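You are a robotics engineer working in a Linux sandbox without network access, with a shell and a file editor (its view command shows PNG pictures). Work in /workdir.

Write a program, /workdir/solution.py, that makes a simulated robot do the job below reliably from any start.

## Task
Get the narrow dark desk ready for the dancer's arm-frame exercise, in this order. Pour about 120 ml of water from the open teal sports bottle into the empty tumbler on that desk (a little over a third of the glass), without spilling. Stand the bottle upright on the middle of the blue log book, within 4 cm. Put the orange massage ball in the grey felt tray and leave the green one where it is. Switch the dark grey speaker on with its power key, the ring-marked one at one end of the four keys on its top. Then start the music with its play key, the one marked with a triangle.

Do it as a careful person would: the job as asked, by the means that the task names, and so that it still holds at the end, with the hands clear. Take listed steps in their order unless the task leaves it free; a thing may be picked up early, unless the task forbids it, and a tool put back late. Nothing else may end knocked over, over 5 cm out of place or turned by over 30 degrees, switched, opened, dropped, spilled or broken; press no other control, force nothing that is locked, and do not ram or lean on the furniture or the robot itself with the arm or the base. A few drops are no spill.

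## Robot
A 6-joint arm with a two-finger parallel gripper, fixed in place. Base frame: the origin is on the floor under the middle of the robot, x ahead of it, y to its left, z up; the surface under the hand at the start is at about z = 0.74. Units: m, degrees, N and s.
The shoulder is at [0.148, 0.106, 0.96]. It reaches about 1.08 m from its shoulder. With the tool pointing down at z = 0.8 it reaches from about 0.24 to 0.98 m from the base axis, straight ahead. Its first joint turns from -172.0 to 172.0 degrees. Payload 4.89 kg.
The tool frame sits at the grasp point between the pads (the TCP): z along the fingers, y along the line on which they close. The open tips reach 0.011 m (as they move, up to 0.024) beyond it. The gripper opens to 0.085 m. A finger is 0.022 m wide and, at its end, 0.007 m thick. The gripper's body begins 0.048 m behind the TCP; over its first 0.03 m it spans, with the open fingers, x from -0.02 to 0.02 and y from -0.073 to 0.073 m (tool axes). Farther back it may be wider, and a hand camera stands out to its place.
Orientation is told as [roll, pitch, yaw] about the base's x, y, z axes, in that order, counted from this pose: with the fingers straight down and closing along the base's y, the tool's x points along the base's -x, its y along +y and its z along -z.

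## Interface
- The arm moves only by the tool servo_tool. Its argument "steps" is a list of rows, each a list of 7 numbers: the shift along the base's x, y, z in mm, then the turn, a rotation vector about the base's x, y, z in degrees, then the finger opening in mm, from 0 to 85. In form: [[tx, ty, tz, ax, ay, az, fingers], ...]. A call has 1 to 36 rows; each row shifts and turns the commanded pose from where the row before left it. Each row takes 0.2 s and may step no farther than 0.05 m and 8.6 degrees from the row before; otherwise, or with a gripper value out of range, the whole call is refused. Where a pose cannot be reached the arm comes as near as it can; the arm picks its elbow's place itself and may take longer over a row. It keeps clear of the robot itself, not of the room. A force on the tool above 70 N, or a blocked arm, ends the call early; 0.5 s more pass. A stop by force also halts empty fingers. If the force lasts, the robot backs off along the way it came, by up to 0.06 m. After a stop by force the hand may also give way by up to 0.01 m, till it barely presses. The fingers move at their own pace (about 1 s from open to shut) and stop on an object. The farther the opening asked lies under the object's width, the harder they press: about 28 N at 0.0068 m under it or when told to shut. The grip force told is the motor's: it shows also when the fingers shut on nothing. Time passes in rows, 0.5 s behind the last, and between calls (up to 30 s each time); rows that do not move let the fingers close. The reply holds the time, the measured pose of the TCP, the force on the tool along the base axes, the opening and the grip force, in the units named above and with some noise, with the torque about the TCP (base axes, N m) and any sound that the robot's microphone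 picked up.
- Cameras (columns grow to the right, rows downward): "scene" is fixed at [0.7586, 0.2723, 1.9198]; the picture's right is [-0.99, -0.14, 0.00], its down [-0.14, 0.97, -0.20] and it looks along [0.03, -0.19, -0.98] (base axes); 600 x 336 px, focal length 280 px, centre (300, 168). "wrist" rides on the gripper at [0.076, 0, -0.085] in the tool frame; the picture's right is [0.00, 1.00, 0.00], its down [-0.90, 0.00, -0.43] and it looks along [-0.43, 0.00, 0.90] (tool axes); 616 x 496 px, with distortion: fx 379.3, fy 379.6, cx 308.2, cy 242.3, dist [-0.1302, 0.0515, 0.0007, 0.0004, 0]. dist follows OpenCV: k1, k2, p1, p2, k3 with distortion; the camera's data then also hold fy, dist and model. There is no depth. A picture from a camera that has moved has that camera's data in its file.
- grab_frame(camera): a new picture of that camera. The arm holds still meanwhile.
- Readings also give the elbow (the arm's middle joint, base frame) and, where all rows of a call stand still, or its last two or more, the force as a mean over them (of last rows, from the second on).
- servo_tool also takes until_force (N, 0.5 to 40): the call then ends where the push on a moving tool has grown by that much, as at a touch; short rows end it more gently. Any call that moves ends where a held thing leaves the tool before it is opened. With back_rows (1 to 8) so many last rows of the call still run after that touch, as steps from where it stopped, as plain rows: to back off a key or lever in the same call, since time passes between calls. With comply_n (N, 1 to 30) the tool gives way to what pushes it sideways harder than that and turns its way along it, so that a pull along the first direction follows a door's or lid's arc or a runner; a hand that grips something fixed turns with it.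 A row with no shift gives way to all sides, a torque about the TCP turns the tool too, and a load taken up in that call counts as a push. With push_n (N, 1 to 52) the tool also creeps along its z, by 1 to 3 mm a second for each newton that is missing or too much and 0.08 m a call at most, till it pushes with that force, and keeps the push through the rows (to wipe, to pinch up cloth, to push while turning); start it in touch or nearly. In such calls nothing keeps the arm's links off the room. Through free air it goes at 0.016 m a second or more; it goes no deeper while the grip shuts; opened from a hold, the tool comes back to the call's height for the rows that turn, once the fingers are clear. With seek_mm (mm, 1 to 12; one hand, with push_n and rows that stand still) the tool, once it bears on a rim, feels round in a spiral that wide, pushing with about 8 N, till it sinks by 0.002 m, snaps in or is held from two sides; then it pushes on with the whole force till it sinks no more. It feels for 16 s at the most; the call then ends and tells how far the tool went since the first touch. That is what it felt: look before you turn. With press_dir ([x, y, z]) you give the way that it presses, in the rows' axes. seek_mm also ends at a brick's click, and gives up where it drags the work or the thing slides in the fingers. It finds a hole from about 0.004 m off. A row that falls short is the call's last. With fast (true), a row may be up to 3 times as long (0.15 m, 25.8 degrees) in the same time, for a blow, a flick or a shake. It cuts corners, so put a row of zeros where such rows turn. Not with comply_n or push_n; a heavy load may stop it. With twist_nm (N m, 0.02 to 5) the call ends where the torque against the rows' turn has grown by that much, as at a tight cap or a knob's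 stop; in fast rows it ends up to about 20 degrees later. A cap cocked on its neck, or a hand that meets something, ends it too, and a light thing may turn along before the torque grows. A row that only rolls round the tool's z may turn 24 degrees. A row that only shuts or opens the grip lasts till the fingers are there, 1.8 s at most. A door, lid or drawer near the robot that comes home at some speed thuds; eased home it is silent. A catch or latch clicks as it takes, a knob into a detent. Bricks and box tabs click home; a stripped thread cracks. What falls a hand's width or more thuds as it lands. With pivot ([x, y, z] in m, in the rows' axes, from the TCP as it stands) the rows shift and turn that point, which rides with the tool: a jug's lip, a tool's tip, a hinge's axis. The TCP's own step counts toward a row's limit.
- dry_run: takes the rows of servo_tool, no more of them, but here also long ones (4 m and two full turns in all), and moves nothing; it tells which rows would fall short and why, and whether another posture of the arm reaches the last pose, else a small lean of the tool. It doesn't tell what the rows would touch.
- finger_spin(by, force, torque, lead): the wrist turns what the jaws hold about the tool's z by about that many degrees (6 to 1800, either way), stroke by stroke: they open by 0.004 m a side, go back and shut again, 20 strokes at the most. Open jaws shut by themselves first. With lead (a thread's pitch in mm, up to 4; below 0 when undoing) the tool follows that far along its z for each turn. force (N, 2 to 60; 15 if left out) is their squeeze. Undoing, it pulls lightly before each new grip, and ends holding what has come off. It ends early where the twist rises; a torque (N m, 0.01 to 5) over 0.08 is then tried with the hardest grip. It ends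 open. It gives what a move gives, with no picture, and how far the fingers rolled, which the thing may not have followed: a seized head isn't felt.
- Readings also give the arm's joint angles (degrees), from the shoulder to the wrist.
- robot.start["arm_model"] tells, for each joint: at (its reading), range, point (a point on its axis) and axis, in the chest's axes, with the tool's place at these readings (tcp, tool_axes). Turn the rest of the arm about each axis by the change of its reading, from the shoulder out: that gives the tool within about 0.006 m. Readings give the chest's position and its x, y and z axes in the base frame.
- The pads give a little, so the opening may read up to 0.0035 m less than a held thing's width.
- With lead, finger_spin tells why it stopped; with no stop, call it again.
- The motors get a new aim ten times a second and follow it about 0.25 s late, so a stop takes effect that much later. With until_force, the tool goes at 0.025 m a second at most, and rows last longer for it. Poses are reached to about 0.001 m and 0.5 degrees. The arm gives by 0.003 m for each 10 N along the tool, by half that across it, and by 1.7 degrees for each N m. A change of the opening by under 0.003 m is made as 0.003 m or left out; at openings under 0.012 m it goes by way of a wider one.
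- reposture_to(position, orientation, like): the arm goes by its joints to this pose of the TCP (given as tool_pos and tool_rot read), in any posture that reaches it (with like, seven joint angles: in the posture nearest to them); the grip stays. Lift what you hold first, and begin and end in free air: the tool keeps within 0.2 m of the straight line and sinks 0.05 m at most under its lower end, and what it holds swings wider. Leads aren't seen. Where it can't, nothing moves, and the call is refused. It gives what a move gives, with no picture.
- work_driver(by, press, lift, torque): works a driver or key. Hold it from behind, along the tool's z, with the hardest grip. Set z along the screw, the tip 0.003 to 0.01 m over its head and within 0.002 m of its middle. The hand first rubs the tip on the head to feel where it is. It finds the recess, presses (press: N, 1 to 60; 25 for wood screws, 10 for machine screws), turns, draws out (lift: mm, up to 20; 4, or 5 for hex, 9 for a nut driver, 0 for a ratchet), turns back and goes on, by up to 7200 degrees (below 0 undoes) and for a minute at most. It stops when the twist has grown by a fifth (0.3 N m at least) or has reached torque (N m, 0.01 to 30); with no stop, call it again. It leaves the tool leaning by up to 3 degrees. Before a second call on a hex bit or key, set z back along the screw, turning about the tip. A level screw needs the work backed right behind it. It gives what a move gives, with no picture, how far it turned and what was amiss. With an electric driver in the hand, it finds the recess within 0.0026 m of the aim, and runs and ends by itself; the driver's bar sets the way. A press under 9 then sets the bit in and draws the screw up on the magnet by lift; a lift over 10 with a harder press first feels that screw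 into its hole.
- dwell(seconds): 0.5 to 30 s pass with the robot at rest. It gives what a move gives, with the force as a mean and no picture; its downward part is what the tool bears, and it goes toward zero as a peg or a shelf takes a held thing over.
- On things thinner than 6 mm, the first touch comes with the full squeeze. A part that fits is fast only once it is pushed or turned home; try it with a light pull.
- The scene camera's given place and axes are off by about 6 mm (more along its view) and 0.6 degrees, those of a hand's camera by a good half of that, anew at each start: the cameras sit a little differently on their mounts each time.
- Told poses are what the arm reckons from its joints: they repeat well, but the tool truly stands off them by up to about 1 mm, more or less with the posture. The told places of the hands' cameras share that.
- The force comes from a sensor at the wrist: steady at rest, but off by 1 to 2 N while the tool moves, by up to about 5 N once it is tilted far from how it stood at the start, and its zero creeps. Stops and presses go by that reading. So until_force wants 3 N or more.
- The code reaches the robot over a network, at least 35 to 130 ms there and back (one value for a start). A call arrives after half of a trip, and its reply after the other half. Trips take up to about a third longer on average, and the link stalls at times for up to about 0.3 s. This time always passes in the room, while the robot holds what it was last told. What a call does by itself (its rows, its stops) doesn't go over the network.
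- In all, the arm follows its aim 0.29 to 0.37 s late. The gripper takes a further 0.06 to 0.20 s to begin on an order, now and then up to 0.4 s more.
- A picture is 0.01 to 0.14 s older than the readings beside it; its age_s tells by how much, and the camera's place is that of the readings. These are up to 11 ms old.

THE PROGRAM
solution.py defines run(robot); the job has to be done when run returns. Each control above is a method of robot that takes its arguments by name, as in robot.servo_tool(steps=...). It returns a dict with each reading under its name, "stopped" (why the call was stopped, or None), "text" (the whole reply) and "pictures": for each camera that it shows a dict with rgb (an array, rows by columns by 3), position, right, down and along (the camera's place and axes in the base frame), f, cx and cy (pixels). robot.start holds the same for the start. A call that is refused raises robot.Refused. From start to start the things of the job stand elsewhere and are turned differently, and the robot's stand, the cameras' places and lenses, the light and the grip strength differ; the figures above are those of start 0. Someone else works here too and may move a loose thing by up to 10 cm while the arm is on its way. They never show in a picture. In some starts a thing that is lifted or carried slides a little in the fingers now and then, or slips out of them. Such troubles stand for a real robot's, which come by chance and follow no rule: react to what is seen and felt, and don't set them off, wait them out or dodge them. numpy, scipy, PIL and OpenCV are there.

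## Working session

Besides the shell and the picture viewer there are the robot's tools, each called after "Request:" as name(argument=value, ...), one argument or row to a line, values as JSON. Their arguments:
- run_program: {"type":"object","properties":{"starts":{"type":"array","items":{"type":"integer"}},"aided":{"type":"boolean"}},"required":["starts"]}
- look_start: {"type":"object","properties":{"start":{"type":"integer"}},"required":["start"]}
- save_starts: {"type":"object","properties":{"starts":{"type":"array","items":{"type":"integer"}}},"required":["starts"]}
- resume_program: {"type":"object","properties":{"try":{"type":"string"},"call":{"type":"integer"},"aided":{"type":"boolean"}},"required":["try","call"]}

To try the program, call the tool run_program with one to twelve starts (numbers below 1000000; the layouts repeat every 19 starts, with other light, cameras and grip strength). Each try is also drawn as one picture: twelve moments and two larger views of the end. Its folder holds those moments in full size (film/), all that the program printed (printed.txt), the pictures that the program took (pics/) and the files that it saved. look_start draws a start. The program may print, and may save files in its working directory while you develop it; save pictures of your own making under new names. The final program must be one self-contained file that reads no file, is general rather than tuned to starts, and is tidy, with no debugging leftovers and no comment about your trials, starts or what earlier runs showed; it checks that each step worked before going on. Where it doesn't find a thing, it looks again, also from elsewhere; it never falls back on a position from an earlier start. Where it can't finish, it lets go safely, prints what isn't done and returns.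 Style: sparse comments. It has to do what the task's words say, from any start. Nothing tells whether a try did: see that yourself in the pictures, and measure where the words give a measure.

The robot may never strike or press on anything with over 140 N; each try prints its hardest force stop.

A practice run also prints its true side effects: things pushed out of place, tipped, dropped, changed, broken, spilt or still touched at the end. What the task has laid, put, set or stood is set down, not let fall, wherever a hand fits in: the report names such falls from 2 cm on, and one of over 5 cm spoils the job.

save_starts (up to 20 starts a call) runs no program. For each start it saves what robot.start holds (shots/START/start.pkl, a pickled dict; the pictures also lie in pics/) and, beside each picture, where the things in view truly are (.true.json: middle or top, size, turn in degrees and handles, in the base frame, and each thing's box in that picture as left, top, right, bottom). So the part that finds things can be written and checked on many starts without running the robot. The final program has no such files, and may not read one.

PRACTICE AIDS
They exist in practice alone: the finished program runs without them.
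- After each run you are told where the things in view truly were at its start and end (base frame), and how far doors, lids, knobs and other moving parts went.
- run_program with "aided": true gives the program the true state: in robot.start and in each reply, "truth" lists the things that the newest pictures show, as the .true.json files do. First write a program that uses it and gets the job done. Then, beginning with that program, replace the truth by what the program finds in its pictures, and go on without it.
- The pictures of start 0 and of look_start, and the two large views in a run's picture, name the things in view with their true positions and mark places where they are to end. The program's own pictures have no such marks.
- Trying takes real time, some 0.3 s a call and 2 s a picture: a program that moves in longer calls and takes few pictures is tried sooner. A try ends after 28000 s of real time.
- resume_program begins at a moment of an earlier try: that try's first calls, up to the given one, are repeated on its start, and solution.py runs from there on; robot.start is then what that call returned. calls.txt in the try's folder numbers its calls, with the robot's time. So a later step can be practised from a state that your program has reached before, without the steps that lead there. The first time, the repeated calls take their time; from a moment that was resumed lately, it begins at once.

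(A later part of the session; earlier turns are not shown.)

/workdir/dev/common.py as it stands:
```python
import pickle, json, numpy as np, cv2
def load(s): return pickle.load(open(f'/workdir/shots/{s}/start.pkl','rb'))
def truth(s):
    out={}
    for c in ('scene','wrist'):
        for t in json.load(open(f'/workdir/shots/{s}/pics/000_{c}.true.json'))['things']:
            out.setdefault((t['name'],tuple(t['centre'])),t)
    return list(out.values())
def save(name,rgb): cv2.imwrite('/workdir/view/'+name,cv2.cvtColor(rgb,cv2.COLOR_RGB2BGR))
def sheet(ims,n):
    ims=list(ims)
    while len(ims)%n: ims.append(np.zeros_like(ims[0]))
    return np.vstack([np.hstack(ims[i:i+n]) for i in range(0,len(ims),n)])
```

View /workdir/view/w0.png

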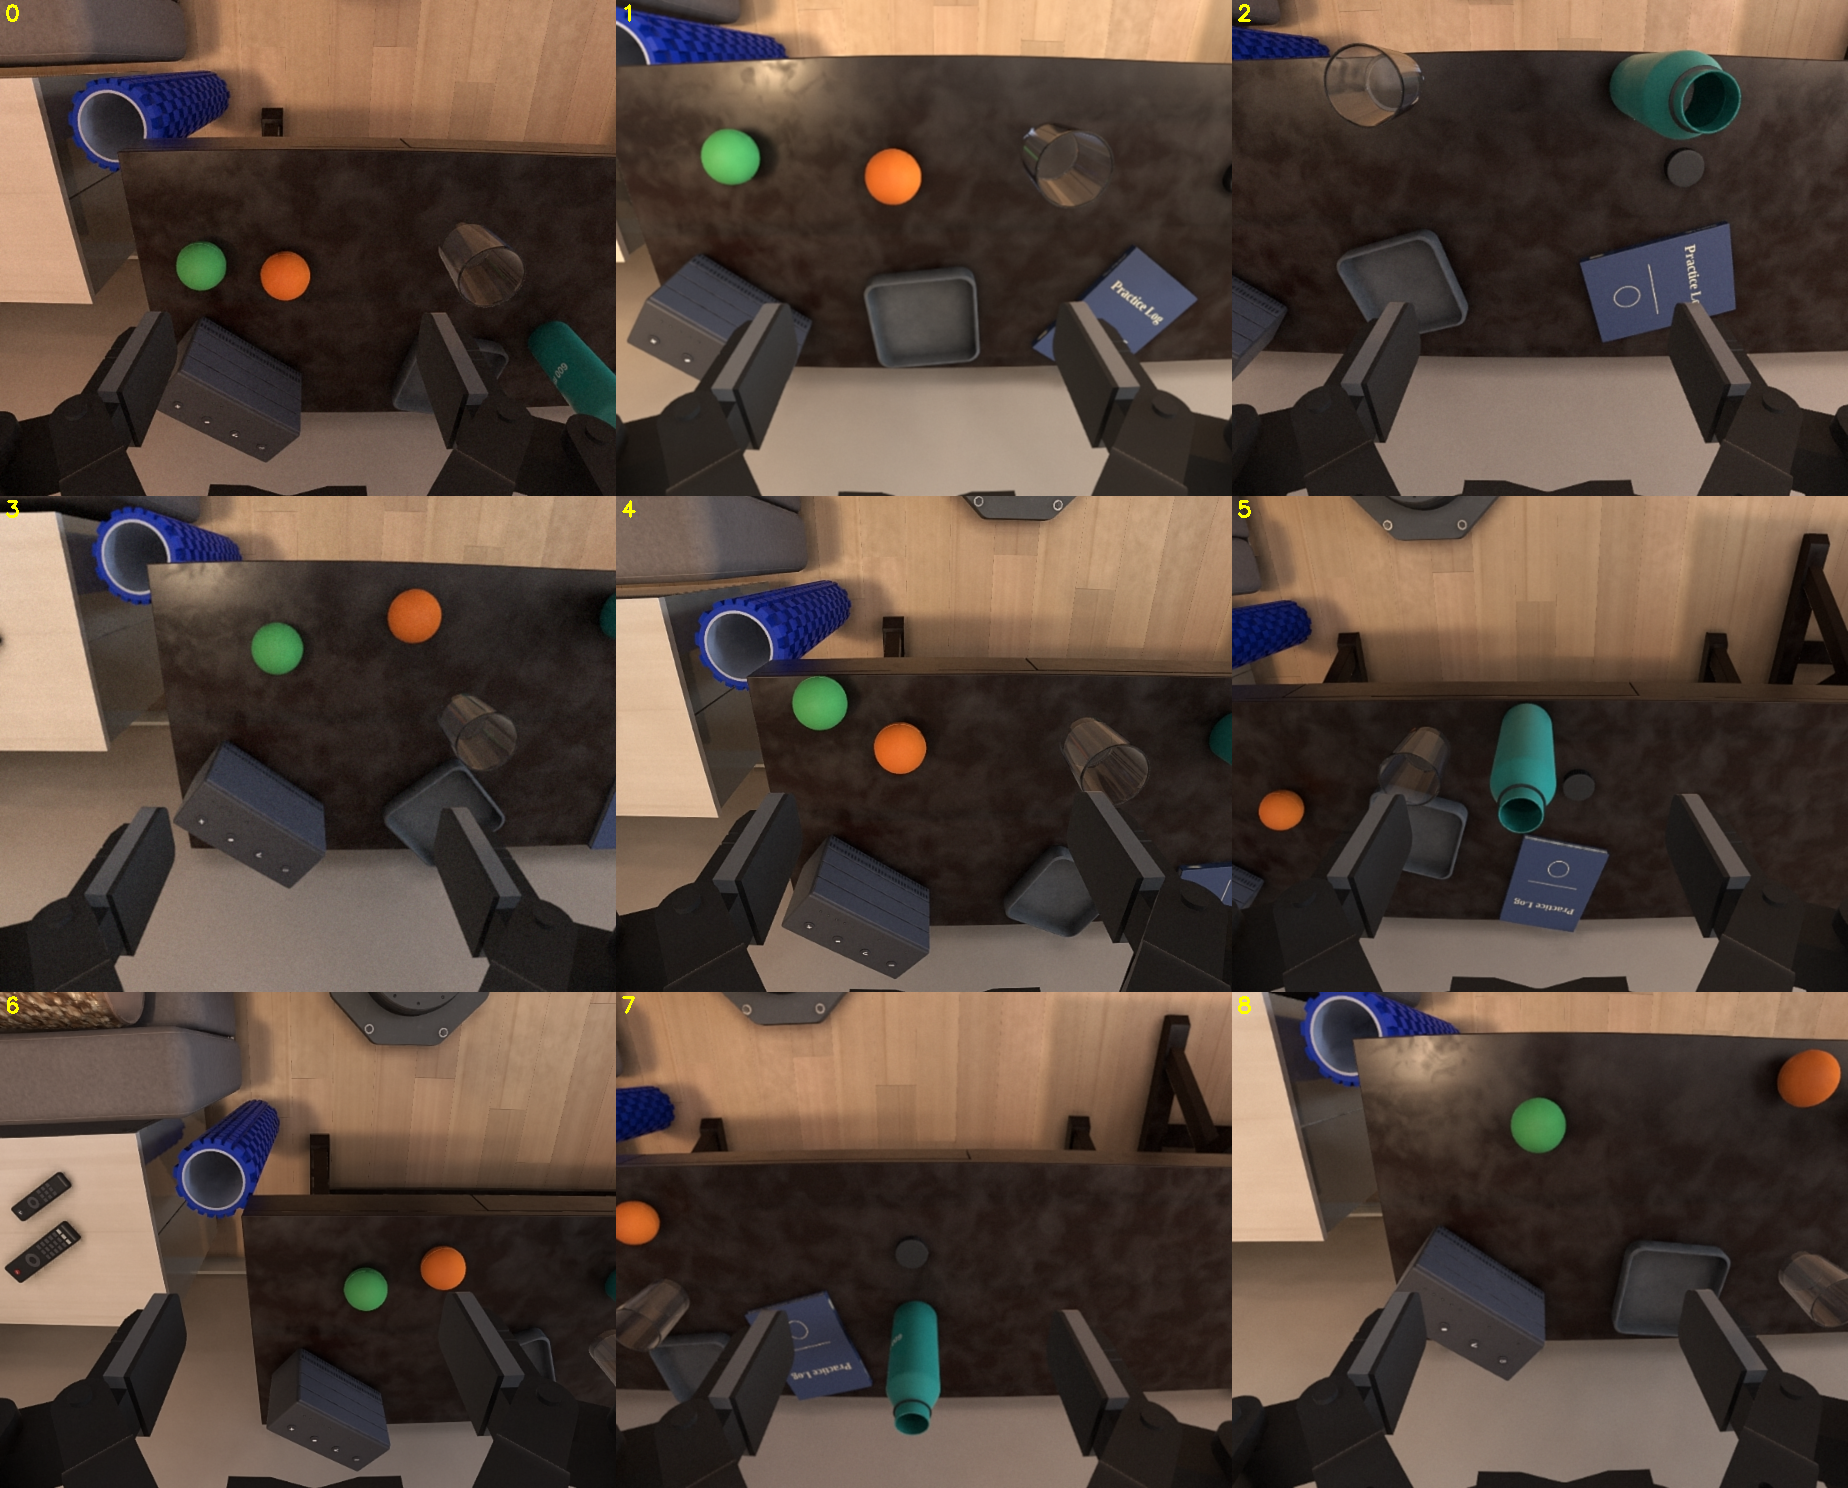

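View /workdir/view/w1.png

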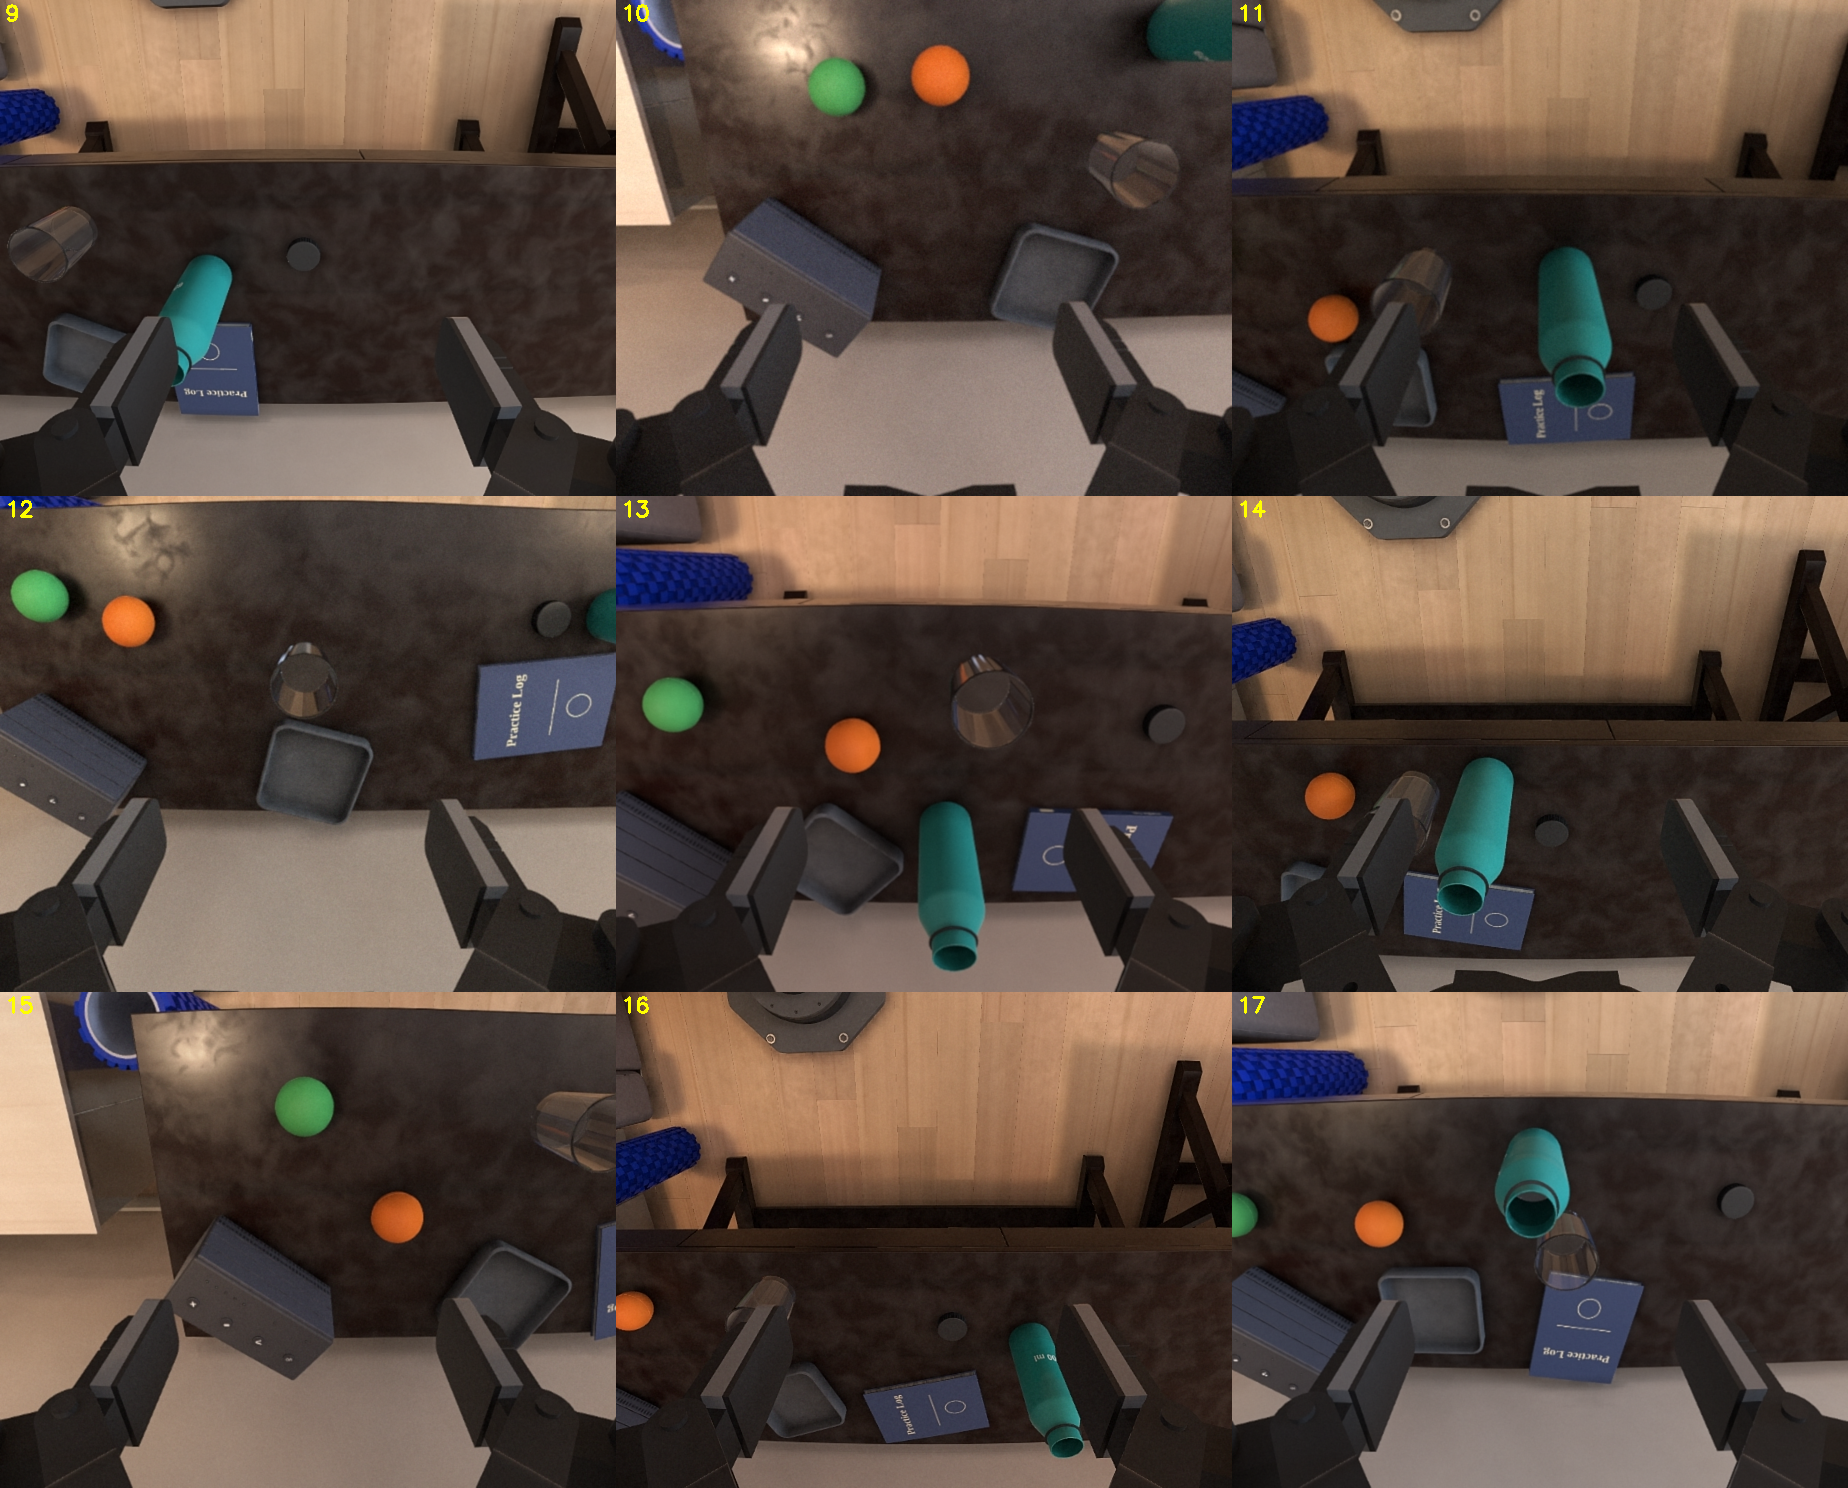

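```bash
cd /workdir/dev; cat > lib0.py <<'E'
import numpy as np, cv2, pickle, time
from scipy.spatial.transform import Rotation as Rot
DOWN = np.diag([-1.0, 1.0, -1.0])
Z = np.array([0, 0, 1.0])
def rpy_to_R(rpy): return Rot.from_euler('xyz', rpy, degrees=True).as_matrix() @ DOWN
def R_to_rpy(R): return Rot.from_matrix(R @ DOWN).as_euler('xyz', degrees=True)
def turn(axis, deg): return Rot.from_rotvec(np.radians(deg) * np.asarray(axis, float)).as_matrix()
def tool(yaw, pitch):
    """pitch 0: down, 90: level, pointing along yaw"""
    return turn(Z, yaw) @ turn([0, 1, 0], -pitch) @ DOWN
BASE = np.array([0.06, 0, 0.96]); A2, A3, D4, D5, D6 = 0.425, 0.392, 0.134, 0.1, 0.242
def ik(p, R, flip):
    w = p - D6 * R[:, 2] - BASE
    r = np.hypot(w[0], w[1])
    if r <= D4: return None
    q1 = np.arctan2(w[1], w[0]) - np.arcsin(D4 / r)
    u = np.array([np.cos(q1), np.sin(q1), 0]); v = np.cross(Z, u)
    q5 = np.arccos(np.clip(R[:, 2] @ v, -1, 1)) * (-1 if flip else 1)
    N = (R[:, 2] - v * np.cos(q5)) / np.sin(q5)
    phi = np.arctan2(-N @ u, -N[2])
    L = u * np.cos(phi) - Z * np.sin(phi)
    q6 = np.arctan2(R[:, 1] @ L, -R[:, 0] @ L)
    k = w - D5 * L
    a, b = k @ u, k[2]
    c = (a * a + b * b - A2 ** 2 - A3 ** 2) / (2 * A2 * A3)
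    if abs(c) > 1: return None
    q3 = np.arccos(c)
    q2 = np.arctan2(a, b) - np.arctan2(A3 * np.sin(q3), A2 + A3 * c)
    return np.degrees([q1, q2, 0, q3, q2 + q3 - phi, q5, q6])
class Arm:
    def __init__(s, robot):
        s.r = robot; s.last = robot.start; s.g = min(85, robot.start['opening'] * 1000); s.n = 0
    @property
    def p(s): return np.array(s.last['tool_pos'])
    @property
    def R(s): return rpy_to_R(s.last['tool_rot'])
    def servo(s, rows, **k):
        for i in range(0, len(rows), 36):
            s.last = s.r.servo_tool(steps=[[float(x) for x in r] for r in rows[i:i + 36]], **k)
            if s.last['stopped']: print('STOPPED', s.last['stopped']); break
        return s.last
    def move(s, p=None, R=None, step=0.04, ang=7, **k):
        p = s.p if p is None else np.asarray(p, float); R = s.R if R is None else R
        d = p - s.p; rv = np.degrees(Rot.from_matrix(R @ s.R.T).as_rotvec())
        n = int(max(1, np.ceil(np.linalg.norm(d) / step), np.ceil(np.linalg.norm(rv) / ang)))
        s.servo([[*(d * 1000 / n), *(rv / n), s.g]] * n, **k)
        print('move err', np.round((s.p - p) * 1000, 1), np.round(np.degrees(Rot.from_matrix(s.R @ R.T).magnitude()), 2), 't', s.last['time'], s.last['joint angles'], s.last['ft_force'])
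        return s.last
    def grip(s, g):
        s.g = g; return s.servo([[0, 0, 0, 0, 0, 0, g]])
    def look(s, cam='wrist', tag=''):
        r = s.r.grab_frame(camera=cam); s.n += 1
        pickle.dump(r, open(f'f{s.n:03d}_{cam}_{tag}.pkl', 'wb'))
        return r
def T(robot, name):
    return [t for t in robot.start['truth'] if t['name'] == name]
E
cat > e1.py <<'E'
def run(robot):
    a = Arm(robot)
    print(ik(a.p, a.R, False), robot.start['joint angles'])
    print(robot.start['truth'])
    r = a.move([0.6, -0.2, 1.1]); print({k: v for k, v in r.items() if k not in ('pictures', 'truth')}, list(r.get('pictures', {})))
    r = a.look(); print({k: v for k, v in r.items() if k not in ('pictures', 'truth')}, list(r.get('pictures', {})))
    for s in (0.5, 0.5, 1, 1, 2, 2, 5, 5, 10, 10, 10, 10, 30, 30):
        r = robot.dwell(seconds=s); print(s, r['time'], r['ft_force'], r['moment'])
    print(r['text'])
    pw = np.array([0.897, -0.257, 0.861]); pl = np.array([0.87, -0.291, 0.861]); c = np.array([0.856, -0.309, 0.861])
    a.move(c + [-0.02, 0, 0.14], tool(0, 0)); a.look(tag='keys')
    a.move(c + [0, 0, 0.07], tool(-38, 0)); a.look(tag='keys')
    a.grip(0); a.look(tag='keys_shut')
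    a.move(pw + [0, 0, 0.04]); a.look(tag='pw')
    r = a.move(pw + [0, 0, 0.01], step=0.002, until_force=5); print(r['text'])
    r = robot.dwell(seconds=1); print(r['text']); a.last = r
    r = a.move(pw + [0, 0, 0.06]); print(r['text']); a.look(tag='pw_after')
    r = robot.dwell(seconds=3); print(r['text'])
    a.move(pl + [0, 0, 0.04]); a.look(tag='pl')
    r = a.move(pl + [0, 0, 0.01], step=0.002, until_force=5); print(r['text'])
    r = a.move(pl + [0, 0, 0.06]); print(r['text']); a.look(tag='pl_after')
    r = robot.dwell(seconds=3); print(r['text'])
    a.move(c + [0, 0, 0.07], tool(-38, 0)); a.grip(85); a.look(tag='keys_after')
    a.move([0.5, 0, 1.15], tool(0, 0))
    p = np.array([0.62, 0.1, 1.1]); R = tool(10, 90); q = ik(p, R, True); print(q)
    try:
        r = robot.reposture_to(position=list(p), orientation=list(R_to_rpy(R)), like=list(q)); print(r['text']); a.last = r
    except robot.Refused as e: print('refused', e)
    a.look(); a.look('scene')
    print(robot.dwell(seconds=2)['text'])
E
cat lib0.py e1.py > ../solution.py
```

```text
(no output)
```

Request:
run_program(
  starts=[0],
  aided=true,
)

```text
start 0: the program ran to its end; ended at 161 s after 43 calls; force stops 0; side effects: none; picture: runs/002_start0/film.png
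truly, at the start (base frame, m): sports bottle middle [0.806, 0.192, 0.844], turned -4.0 degrees; tumbler middle [0.64, 0.018, 0.786], turned 28.0 degrees; practice log book middle [0.813, 0.431, 0.746], turned 168.0 degrees; massage ball middle [0.672, -0.222, 0.771], turned 119.0 degrees; felt tray middle [0.869, 0.031, 0.755], turned 77.0 degrees; speaker power key middle [0.897, -0.257, 0.859], slid to -0.0 (shut 0.0, open 0.002); speaker play key middle [0.87, -0.291, 0.859], slid to -0.0 (shut 0.0, open 0.002); massage ball middle [0.658, -0.33, 0.771], turned 180.0 degrees; speaker volume up key middle [0.816, -0.361, 0.859], slid to -0.0 (shut 0.0, open 0.002); speaker volume down key middle [0.843, -0.326, 0.859], slid to -0.0 (shut 0.0, open 0.002)
truly, at the end (base frame, m): sports bottle middle [0.806, 0.192, 0.844], turned -4.0 degrees; tumbler middle [0.64, 0.018, 0.786], turned 28.0 degrees; practice log book middle [0.813, 0.431, 0.746], turned 168.0 degrees; massage ball middle [0.672, -0.222, 0.771], turned 119.0 degrees; felt tray middle [0.869, 0.031, 0.755], turned 77.0 degrees
truly, parts that move: speaker power key slides from 0 (shut) to 2 (open) mm: -0 at the start, -0 to 1.2 on the way, -0 at the end; speaker play key slides from 0 (shut) to 2 (open) mm: -0 at the start, -0 to 1.3 on the way, -0 at the end; speaker volume up key slides from 0 (shut) to 2 (open) mm: -0 at the start, -0 to -0 on the way, -0 at the end; speaker volume down key slides from 0 (shut) to 2 (open) mm: -0 at the start, -0 to -0 on the way, -0 at the end
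  0.3 12.4] 0.14 t 147.2 [-28.7, 58.4, 0.0, 40.0, 98.6, 90.1, 9.4] [0.2, -0.3, 1.6]
time: 147.2
tool_pos: [0.8702, -0.2907, 0.8834]
tool_rot: [-0.1, -0.2, -38.0]
ft_force: [0.2, -0.3, 1.6]
moment: [0.02, -0.05, 0.02]
opening: 0.0
grasp_force: 18.3
joint angles: [-28.7, 58.4, 0.0, 40.0, 98.6, 90.1, 9.4]
elbow: [0.381, -0.1681, 1.1829]
joints allow a turn about the tool's z of: [160.0, -180.0]
chest position: [0.0001, -0.0001, 0.9599]
chest axes: [[1.0, 0.0, 0.0], [0.0, 1.0, 0.0], [0.0, 0.0, 1.0]]
heard: click
stopped in row 12: the force on the tool changed by as much as was asked; the commanded pose now lies on the row's line, as far along as the tool got
move err [-0.6  0.1 -0.5] 0.0 t 148.0 [-28.7, 57.4, 0.0, 36.6, 94.1, 90.1, 9.3] [-0.9, 0.0, 0.3]
time: 148.0
tool_pos: [0.8694, -0.2909, 0.9205]
tool_rot: [-0.1, -0.2, -38.0]
ft_force: [-0.9, 0.0, 0.3]
moment: [0.01, -0.12, 0.0]
opening: 0.0
grasp_force: 22.9
joint angles: [-28.7, 57.4, 0.0, 36.6, 94.1, 90.1, 9.3]
elbow: [0.377, -0.1661, 1.189]
joints allow a turn about the tool's z of: [160.0, -180.0]
chest position: [0.0001, -0.0001, 0.9599]
chest axes: [[1.0, 0.0, 0.0], [0.0, 1.0, 0.0], [0.0, 0.0, 1.0]]
time: 151.7
tool_pos: [0.8694, -0.291, 0.9208]
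tool_rot: [-0.1, -0.1, -38.0]
ft_force: [-0.9, 0.1, 0.2]
mean force: [-0.88, -0.02, 0.24]
moment: [-0.01, -0.12, 0.0]
opening: 0.0
grasp_force: 22.6
joint angles: [-28.7, 57.4, 0.0, 36.5, 94.0, 90.1, 9.3]
elbow: [0.377, -0.1661, 1.189]
chest position: [0.0001, -0.0001, 0.9599]
chest axes: [[1.0, 0.0, 0.0], [0.0, 1.0, 0.0], [0.0, 0.0, 1.0]]
move err [ 0.3 -0.5 -0.5] 0.14 t 152.6 [-30.2, 56.0, 0.0, 37.8, 93.9, 90.1, 7.8] [-0.8, -0.3, 0.8]
move err [-0.6  0.6  0.6] 0.24 t 158.2 [-17.6, -9.9, 0.0, 97.9, 88.0, 90.2, -17.4] [-0.4, 0.0, -0.1]
[-13.98547647  -6.6165906    0.         124.30853179  27.69194119
 -66.01452353 180.        ]
refused it found no way there; nothing moved
time: 161.0
tool_pos: [0.4998, 0.0003, 1.1504]
tool_rot: [-0.1, 0.1, -0.2]
ft_force: [-0.3, 0.2, 0.1]
mean force: [-0.4, 0.15, 0.09]
moment: [-0.01, -0.03, 0.02]
opening: 0.0853
grasp_force: 0.0
joint angles: [-17.6, -9.8, 0.0, 97.8, 87.9, 90.2, -17.4]
elbow: [-0.007, 0.0291, 1.3789]
chest position: [0.0001, -0.0001, 0.9599]
chest axes: [[1.0, 0.0, 0.0], [0.0, 1.0, 0.0], [0.0, 0.0, 1.0]]
```

```bash
cd /workdir/runs/002_start0; ls . pics film; grep -v -E "^(chest|elbow|joints allow|tool_rot|opening|grasp_force)" printed.txt | cut -c1-900 | head -90; head -20 calls.txt
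```

```text
.:
calls.txt
f001_wrist_.pkl
f002_wrist_keys.pkl
f003_wrist_keys.pkl
f004_wrist_keys_shut.pkl
f005_wrist_pw.pkl
f006_wrist_pw_after.pkl
f007_wrist_pl.pkl
f008_wrist_pl_after.pkl
f009_wrist_keys_after.pkl
f010_wrist_.pkl
f011_scene_.pkl
film
film.png
pics
printed.txt
solution.py

film:
00_0s.png
01_5s.png
02_17s.png
03_23s.png
04_33s.png
05_55s.png
06_65s.png
07_126s.png
08_134s.png
09_143s.png
10_158s.png
11_161s.png

pics:
000_scene.json
000_scene.png
000_wrist.json
000_wrist.png
002_wrist.json
002_wrist.png
028_wrist.json
028_wrist.png
030_wrist.json
030_wrist.png
032_wrist.json
032_wrist.png
035_wrist.json
035_wrist.png
039_wrist.json
039_wrist.png
043_wrist.json
043_wrist.png
046_wrist.json
046_wrist.png
051_wrist.json
051_wrist.png
054_wrist.json
054_wrist.png
055_scene.json
055_scene.png
[-39.88138128  -2.9257002    0.          98.87913703  96.01755691
  90.07673734 -39.88142422] [-39.9, -2.9, 0.0, 98.9, 96.0, 90.0, -39.9]
[{'name': 'sports bottle', 'centre': [0.806, 0.192, 0.844], 'size': [0.07, 0.07, 0.208], 'yaw': -4.0, 'tilt': 0, 'foot_top_z': [0.74, 0.948]}, {'name': 'tumbler', 'centre': [0.64, 0.018, 0.786], 'size': [0.08, 0.078, 0.092], 'yaw': 28.0, 'tilt': 0, 'foot_top_z': [0.74, 0.832]}, {'name': 'practice log book', 'centre': [0.813, 0.431, 0.746], 'size': [0.21, 0.148, 0.012], 'yaw': 168.0, 'tilt': 0, 'foot_top_z': [0.74, 0.752]}, {'name': 'massage ball', 'centre': [0.672, -0.222, 0.771], 'size': [0.063, 0.063, 0.063], 'yaw': 119.0, 'tilt': 0, 'foot_top_z': [0.74, 0.803]}, {'name': 'felt tray', 'centre': [0.869, 0.031, 0.755], 'size': [0.15, 0.15, 0.03], 'yaw': 77.0, 'tilt': 0, 'foot_top_z': [0.74, 0.77]}, {'name': 'speaker power key', 'centre': [0.897, -0.257, 0.859], 'handles': [[0.897, -0.257, 0.861]], 'moves': 'slides', 'axis': [0.0, 0.0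, -1.0], 'now': -0.0, 'shut_open': [0.0, 0.002]}, {'nam
move err [ 0.5  0.6 -0.5] 0.2 t 1.3 [-33.6, 9.6, 0.0, 85.9, 95.3, 90.2, -33.6] [-0.3, -0.3, 0.0]
{'stopped': None, 'text': "time: 1.3\ntool_pos: [0.6005, -0.1994, 1.0995]\ntool_rot: [-0.1, 0.2, 0.0]\nft_force: [-0.3, -0.3, 0.0]\nmoment: [0.03, -0.06, 0.0]\nopening: 0.0853\ngrasp_force: 0.2\njoint angles: [-33.6, 9.6, 0.0, 85.9, 95.3, 90.2, -33.6]\nelbow: [0.123, -0.033, 1.379]\njoints allow a turn about the tool's z of: [200.0, -140.0]\nchest position: [0.0002, -0.0001, 0.9599]\nchest axes: [[1.0, 0.0, -0.0001], [0.0, 1.0, 0.0], [0.0001, 0.0, 1.0]]", 'time': 1.3, 'tool_pos': [0.6005, -0.1994, 1.0995], 'tool_rot': [-0.1, 0.2, 0.0], 'ft_force': [-0.3, -0.3, 0.0], 'moment': [0.03, -0.06, 0.0], 'opening': 0.0853, 'grasp_force': 0.2, 'joint angles': [-33.6, 9.6, 0.0, 85.9, 95.3, 90.2, -33.6], 'elbow': [0.123, -0.033, 1.379], "joints allow a turn about the tool's z of": [200.0, -140.0], 'chest position': [0.0002, -0.0001, 0.9599], 'chest axes': [[1.0, 0.0, -0.0001], [0.0, 1.0, 0.0], [0.00
{'stopped': None, 'text': 'taken', 'taken': ''} ['wrist']
0.5 2.4 [-0.3, -0.2, -0.1] [0.02, -0.05, 0.01]
0.5 3.5 [-0.2, -0.3, -0.1] [0.03, -0.03, 0.0]
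1 5.1 [-0.5, -0.4, 0.1] [0.05, -0.07, 0.0]
1 6.6 [-0.6, -0.3, 0.0] [0.05, -0.1, 0.0]
2 9.2 [-0.1, -0.2, -0.2] [0.03, -0.01, 0.0]
2 11.8 [-0.4, -0.4, 0.1] [0.05, -0.06, 0.0]
5 17.3 [-0.6, -0.4, 0.0] [0.04, -0.08, 0.0]
5 22.9 [0.0, -0.6, -0.3] [0.08, -0.01, 0.01]
10 33.4 [-0.4, -0.6, -0.1] [0.08, -0.05, 0.0]
10 44.0 [-0.2, -0.3, -0.1] [0.05, -0.03, 0.0]
10 54.6 [-0.4, -0.5, 0.0] [0.06, -0.07, 0.0]
10 65.1 [-0.5, -0.4, 0.0] [0.05, -0.09, 0.01]
30 95.7 [-0.5, -0.5, 0.3] [0.06, -0.07, 0.0]
30 126.3 [-0.4, -0.3, -0.1] [0.04, -0.05, 0.0]
time: 126.3
tool_pos: [0.6, -0.1996, 1.0997]
ft_force: [-0.4, -0.3, -0.1]
mean force: [-0.49, -0.35, 0.11]
moment: [0.04, -0.05, 0.0]
joint angles: [-33.7, 9.4, 0.0, 86.1, 95.5, 90.0, -33.7]
move err [-0.5 -0.3  0.1] 0.1 t 128.3 [-31.0, 51.5, 0.0, 35.8, 87.2, 89.9, -31.0] [-0.4, -0.2, 1.0]
move err [-0.3  0.2  0.3] 0.22 t 130.3 [-30.2, 55.9, 0.0, 37.7, 93.5, 90.2, 7.9] [-0.7, 0.0, 0.7]
move err [ 0.4 -0.3  0.4] 0.2 t 133.7 [-25.8, 61.8, 0.0, 30.8, 92.5, 90.2, 12.2] [0.0, 0.0, 0.5]
STOPPED stopped in row 13: the force on the tool changed by as much as was asked; the commanded pose now lies on the row's line, as far along as the tool got
move err [ 0.2 -0.5 12.4] 0.2 t 136.9 [-25.9, 62.0, 0.0, 33.0, 95.0, 90.1, 12.2] [-0.3, 0.2, 1.9]
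time: 136.9
tool_pos: [0.8972, -0.2575, 0.8834]
ft_force: [-0.3, 0.2, 1.9]
moment: [-0.04, -0.09, 0.02]
joint angles: [-25.9, 62.0, 0.0, 33.0, 95.0, 90.1, 12.2]
heard: click
stopped in row 13: the force on the tool changed by as much as was asked; the commanded pose now lies on the row's line, as far along as the tool got
time: 138.4
tool_pos: [0.8972, -0.2575, 0.8835]
ft_force: [-0.3, 0.0, 1.9]
mean force: [-0.33, 0.16, 1.81]
moment: [0.01, -0.1, 0.01]
joint angles: [-25.9, 62.0, 0.0, 33.0, 95.0, 90.1, 12.2]
move err [ 0.   0.3 -0.4] 0.2 t 139.3 [-25.8, 61.3, 0.0, 28.9, 90.3, 90.1, 12.2] [-0.1, 0.5, 0.8]
time: 139.3
tool_pos: [0.897, -0.2567, 0.9206]
ft_force: [-0.1, 0.5, 0.8]
moment: [-0.05, -0.01, 0.02]
joint angles: [-25.8, 61.3, 0.0, 28.9, 90.3, 90.1, 12.2]
time: 143.0
tool_pos: [0.897, -0.2566, 0.9203]
ft_force: [0.0, 0.2, 0.8]
mean force: [0.1, 0.16, 0.42]
moment: [-0.03, 0.01, 0.0]
joint angles: [-25.8, 61.3, 0.0, 29.0, 90.4, 90.1, 12.2]
move err [-0.1  0.1 -0.2] 0.14 t 144.1 [-28.7, 57.9, 0.0, 38.4, 96.5, 90.0, 9.3] [-0.5, -0.5, 0.5]
STOPPED stopped in row 12: the force on the tool changed by as much as was asked; the commanded pose now lies on the row's line, as far along as the tool got
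move err [ 0.2  0.3 12.4] 0.14 t 147.2 [-28.7, 58.4, 0.0, 40.0, 98.6, 90.1, 9.4] [0.2, -0.3, 1.6]
time: 147.2
tool_pos: [0.8702, -0.2907, 0.8834]
ft_force: [0.2, -0.3, 1.6]
moment: [0.02, -0.05, 0.02]
joint angles: [-28.7, 58.4, 0.0, 40.0, 98.6, 90.1, 9.4]
heard: click
stopped in row 12: the force on the tool changed by as much as was asked; the commanded pose now lies on the row's line, as far along as the tool got
move err [-0.6  0.1 -0.5] 0.0 t 148.0 [-28.7, 57.4, 0.0, 36.6, 94.1, 90.1, 9.3] [-0.9, 0.0, 0.3]
time: 148.0
tool_pos: [0.8694, -0.2909, 0.9205]
ft_force: [-0.9, 0.0, 0.3]
moment: [0.01, -0.12, 0.0]
joint angles: [-28.7, 57.4, 0.0, 36.6, 94.1, 90.1, 9.3]
time: 151.7
tool_pos: [0.8694, -0.291, 0.9208]
ft_force: [-0.9, 0.1, 0.2]
mean force: [-0.88, -0.02, 0.24]
moment: [-0.01, -0.12, 0.0]
joint angles: [-28.7, 57.4, 0.0, 36.5, 94.0, 90.1, 9.3]
move err [ 0.3 -0.5 -0.5] 0.14 t 152.6 [-30.2, 56.0, 0.0, 37.8, 93.9, 90.1, 7.8] [-0.8, -0.3, 0.8]
move err [-0.6  0.6  0.6] 0.24 t 158.2 [-17.6, -9.9, 0.0, 97.9, 88.0, 90.2, -17.4] [-0.4, 0.0, -0.1]
[-13.98547647  -6.6165906    0.         124.30853179  27.69194119
 -66.01452353 180.        ]
refused it found no way there; nothing moved
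time: 161.0
tool_pos: [0.4998, 0.0003, 1.1504]
ft_force: [-0.3, 0.2, 0.1]
mean force: [-0.4, 0.15, 0.09]
moment: [-0.01, -0.03, 0.02]
1 1.3 s servo_tool
2 1.4 s grab_frame
3 2.4 s dwell
4 3.5 s dwell
5 5.1 s dwell
6 6.6 s dwell
7 9.2 s dwell
8 11.8 s dwell
9 17.3 s dwell
10 22.9 s dwell
11 33.4 s dwell
12 44.0 s dwell
13 54.6 s dwell
14 65.1 s dwell
15 95.7 s dwell
16 126.3 s dwell
17 128.3 s servo_tool
18 128.4 s grab_frame
19 130.3 s servo_tool
20 130.4 s grab_frame
```

View /workdir/runs/002_start0/film.png

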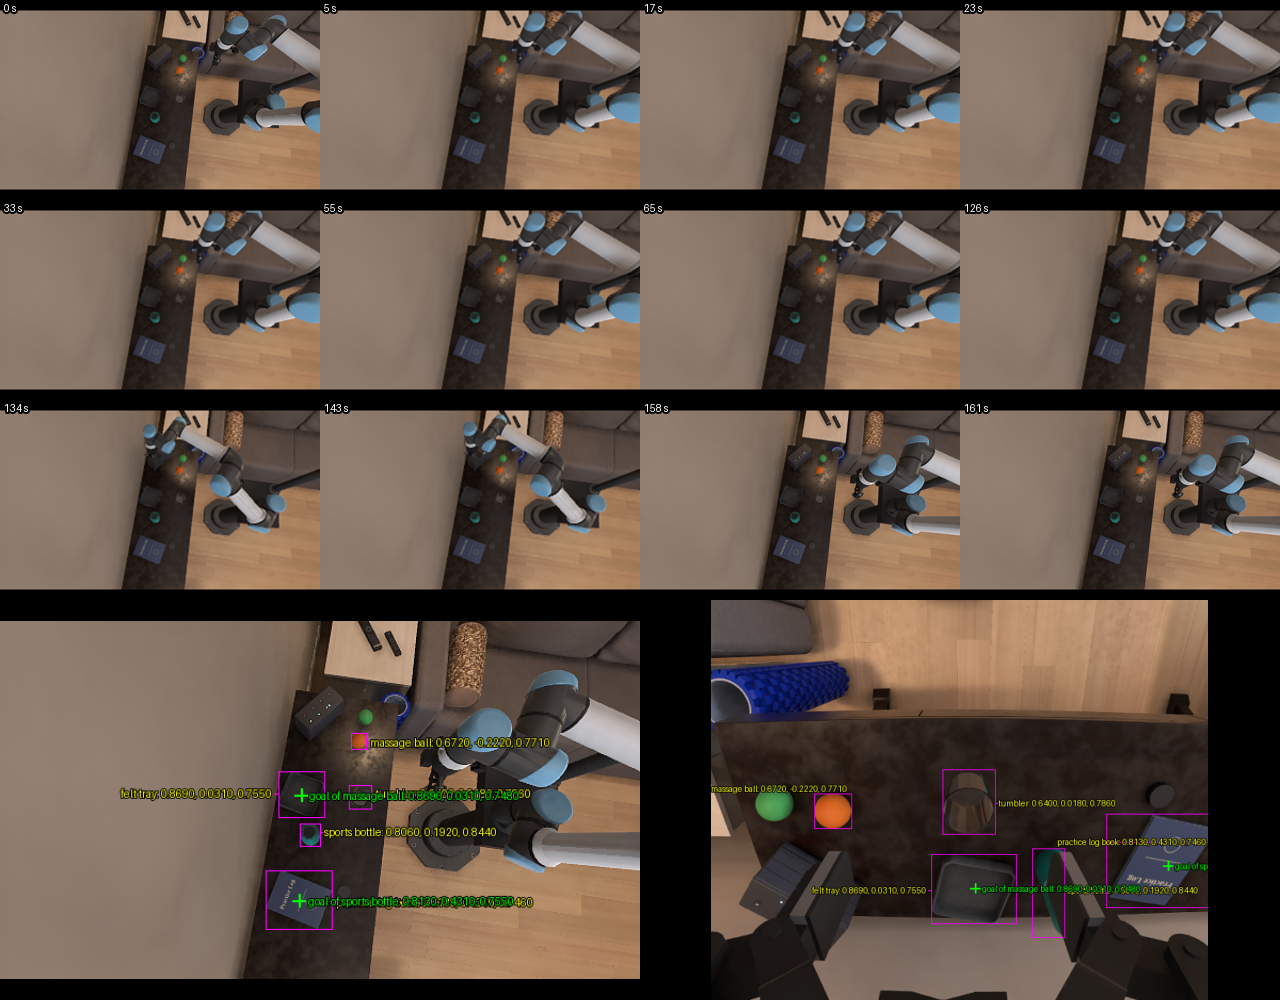

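```bash
cd /workdir/dev; python3 -c "
from common import *
import glob
fs=sorted(glob.glob('../runs/002_start0/f0*wrist*.pkl'))
ims=[pickle.load(open(f,'rb'))['pictures']['wrist']['rgb'] for f in fs]
print(fs)
save('a.png',sheet([ims[i] for i in (1,2,4,5,7,8)],3))
"
```

```text
['../runs/002_start0/f001_wrist_.pkl', '../runs/002_start0/f002_wrist_keys.pkl', '../runs/002_start0/f003_wrist_keys.pkl', '../runs/002_start0/f004_wrist_keys_shut.pkl', '../runs/002_start0/f005_wrist_pw.pkl', '../runs/002_start0/f006_wrist_pw_after.pkl', '../runs/002_start0/f007_wrist_pl.pkl', '../runs/002_start0/f008_wrist_pl_after.pkl', '../runs/002_start0/f009_wrist_keys_after.pkl', '../runs/002_start0/f010_wrist_.pkl']
```

View /workdir/view/a.png

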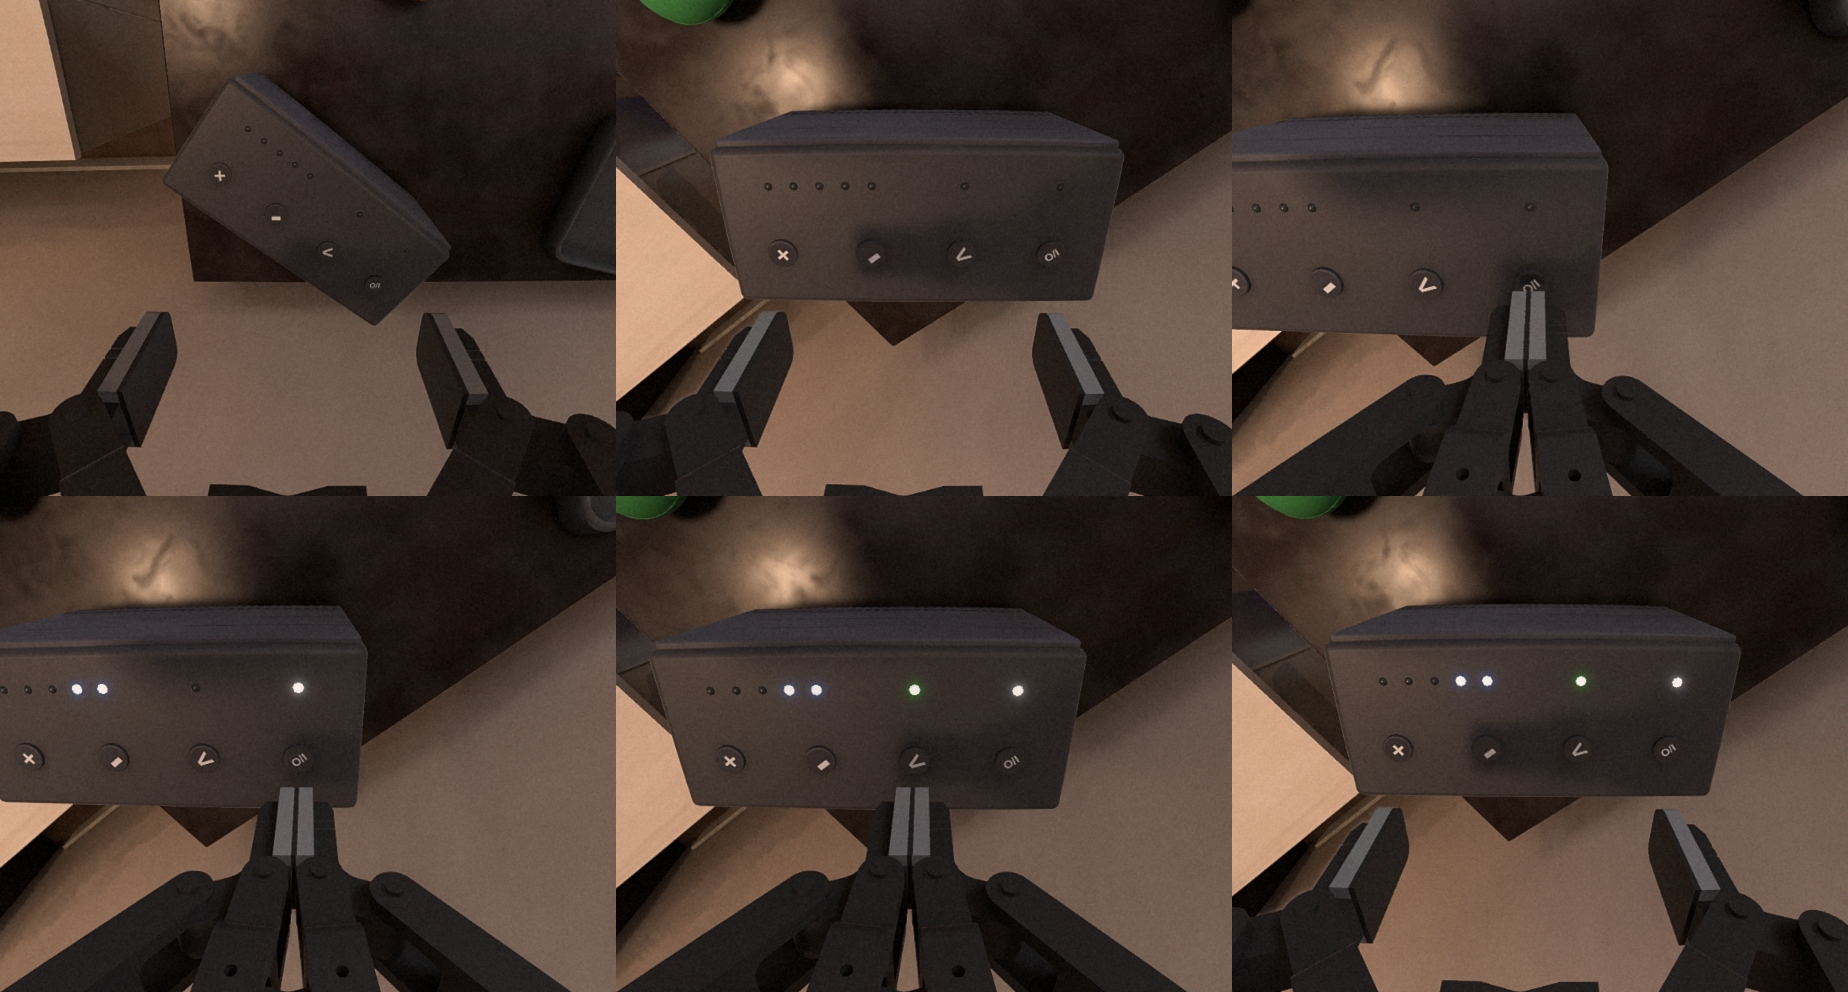

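```bash
cd /workdir/dev; cat >> lib0.py <<'E'
def level(yaw, dip=0):
    return tool(yaw, 90 - dip) @ turn(Z, 180)
def weigh(a, s=2, tag=''):
    r = a.r.dwell(seconds=s); a.last = r; print('weigh', tag, r['time'], r['mean force'], r['moment'], r['opening'], r['grasp_force']); return r['mean force'][2]
def repost(a, p, R, flip):
    q = ik(np.array(p), R, flip)
    try:
        r = a.r.reposture_to(position=[float(x) for x in p], orientation=[float(x) for x in R_to_rpy(R)], like=[float(x) for x in q]); a.last = r
        print('reposture', np.round(q), r['joint angles'], r['time'], r['stopped'], r['tool_pos'], r['tool_rot']); return True
    except a.r.Refused as e: print('refused', np.round(q), e); return False
E
cat > e2.py <<'E'
def run(robot):
    a = Arm(robot)
    a.move([0.5, 0, 1.2], tool(0, 0))
    ok = repost(a, [0.62, 0.1, 1.15], level(10, 0), True)
    if not ok: ok = repost(a, [0.55, 0.1, 1.15], level(10, 30), True)
    if not ok: ok = repost(a, [0.5, 0.2, 1.15], level(50, 0), True)
    if not ok: ok = repost(a, [0.45, 0.1, 1.2], level(0, 90), True)
    if not ok: return
    a.look('scene')
    B = np.array([0.806, 0.192, 0]); G = np.array([0.64, 0.018, 0])
    a.move([0.62, 0.192, 1.05], level(0, 0))
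    a.move(B + [-0.2, 0, 0.88], level(0, 0)); a.look(tag='side')
    a.move(B + [-0.12, 0, 0.86], level(0, -10)); a.look(tag='side')
    a.move(B + [-0.12, 0, 0.99], level(0, 0)); a.look(tag='side')
    a.move(B + [0, 0, 0.99], level(0, 0)); a.look(tag='above')
    a.move(B + [0, 0, 0.91], level(0, 0)); a.look(tag='above')
    a.move(B + [0, 0, 0.85], level(0, 0), step=0.02); a.look(tag='around')
    for i in range(3): weigh(a, 2, 'empty')
    a.grip(0); weigh(a, 1, 'gripped'); a.look(tag='gripped')
    a.move(B + [0, 0, 0.88], step=0.01)
    for i in range(6): weigh(a, 2, 'lifted')
    for i in range(4):
        a.move(B + [0, 0, 0.90], step=0.01); weigh(a, 2, 'up')
        a.move(B + [0, 0, 0.88], step=0.01); weigh(a, 2, 'down')
    a.move(B + [0, 0, 0.96], step=0.02)
    a.move(G + [0, 0.14, 0.96], step=0.02); a.look(tag='near_glass'); a.look('scene')
    for i in range(3): weigh(a, 2, 'near glass')
    a.move(R=turn([1, 0, 0], 40) @ level(0, 0), ang=4); a.look(tag='tilt40')
    for i in range(3): weigh(a, 2, 'tilt40')
    a.move(R=level(0, 0), ang=4)
    for i in range(3): weigh(a, 2, 'near glass')
    print(a.last['truth'])
E
cat lib0.py e2.py > ../solution.py
```

```text
(no output)
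```

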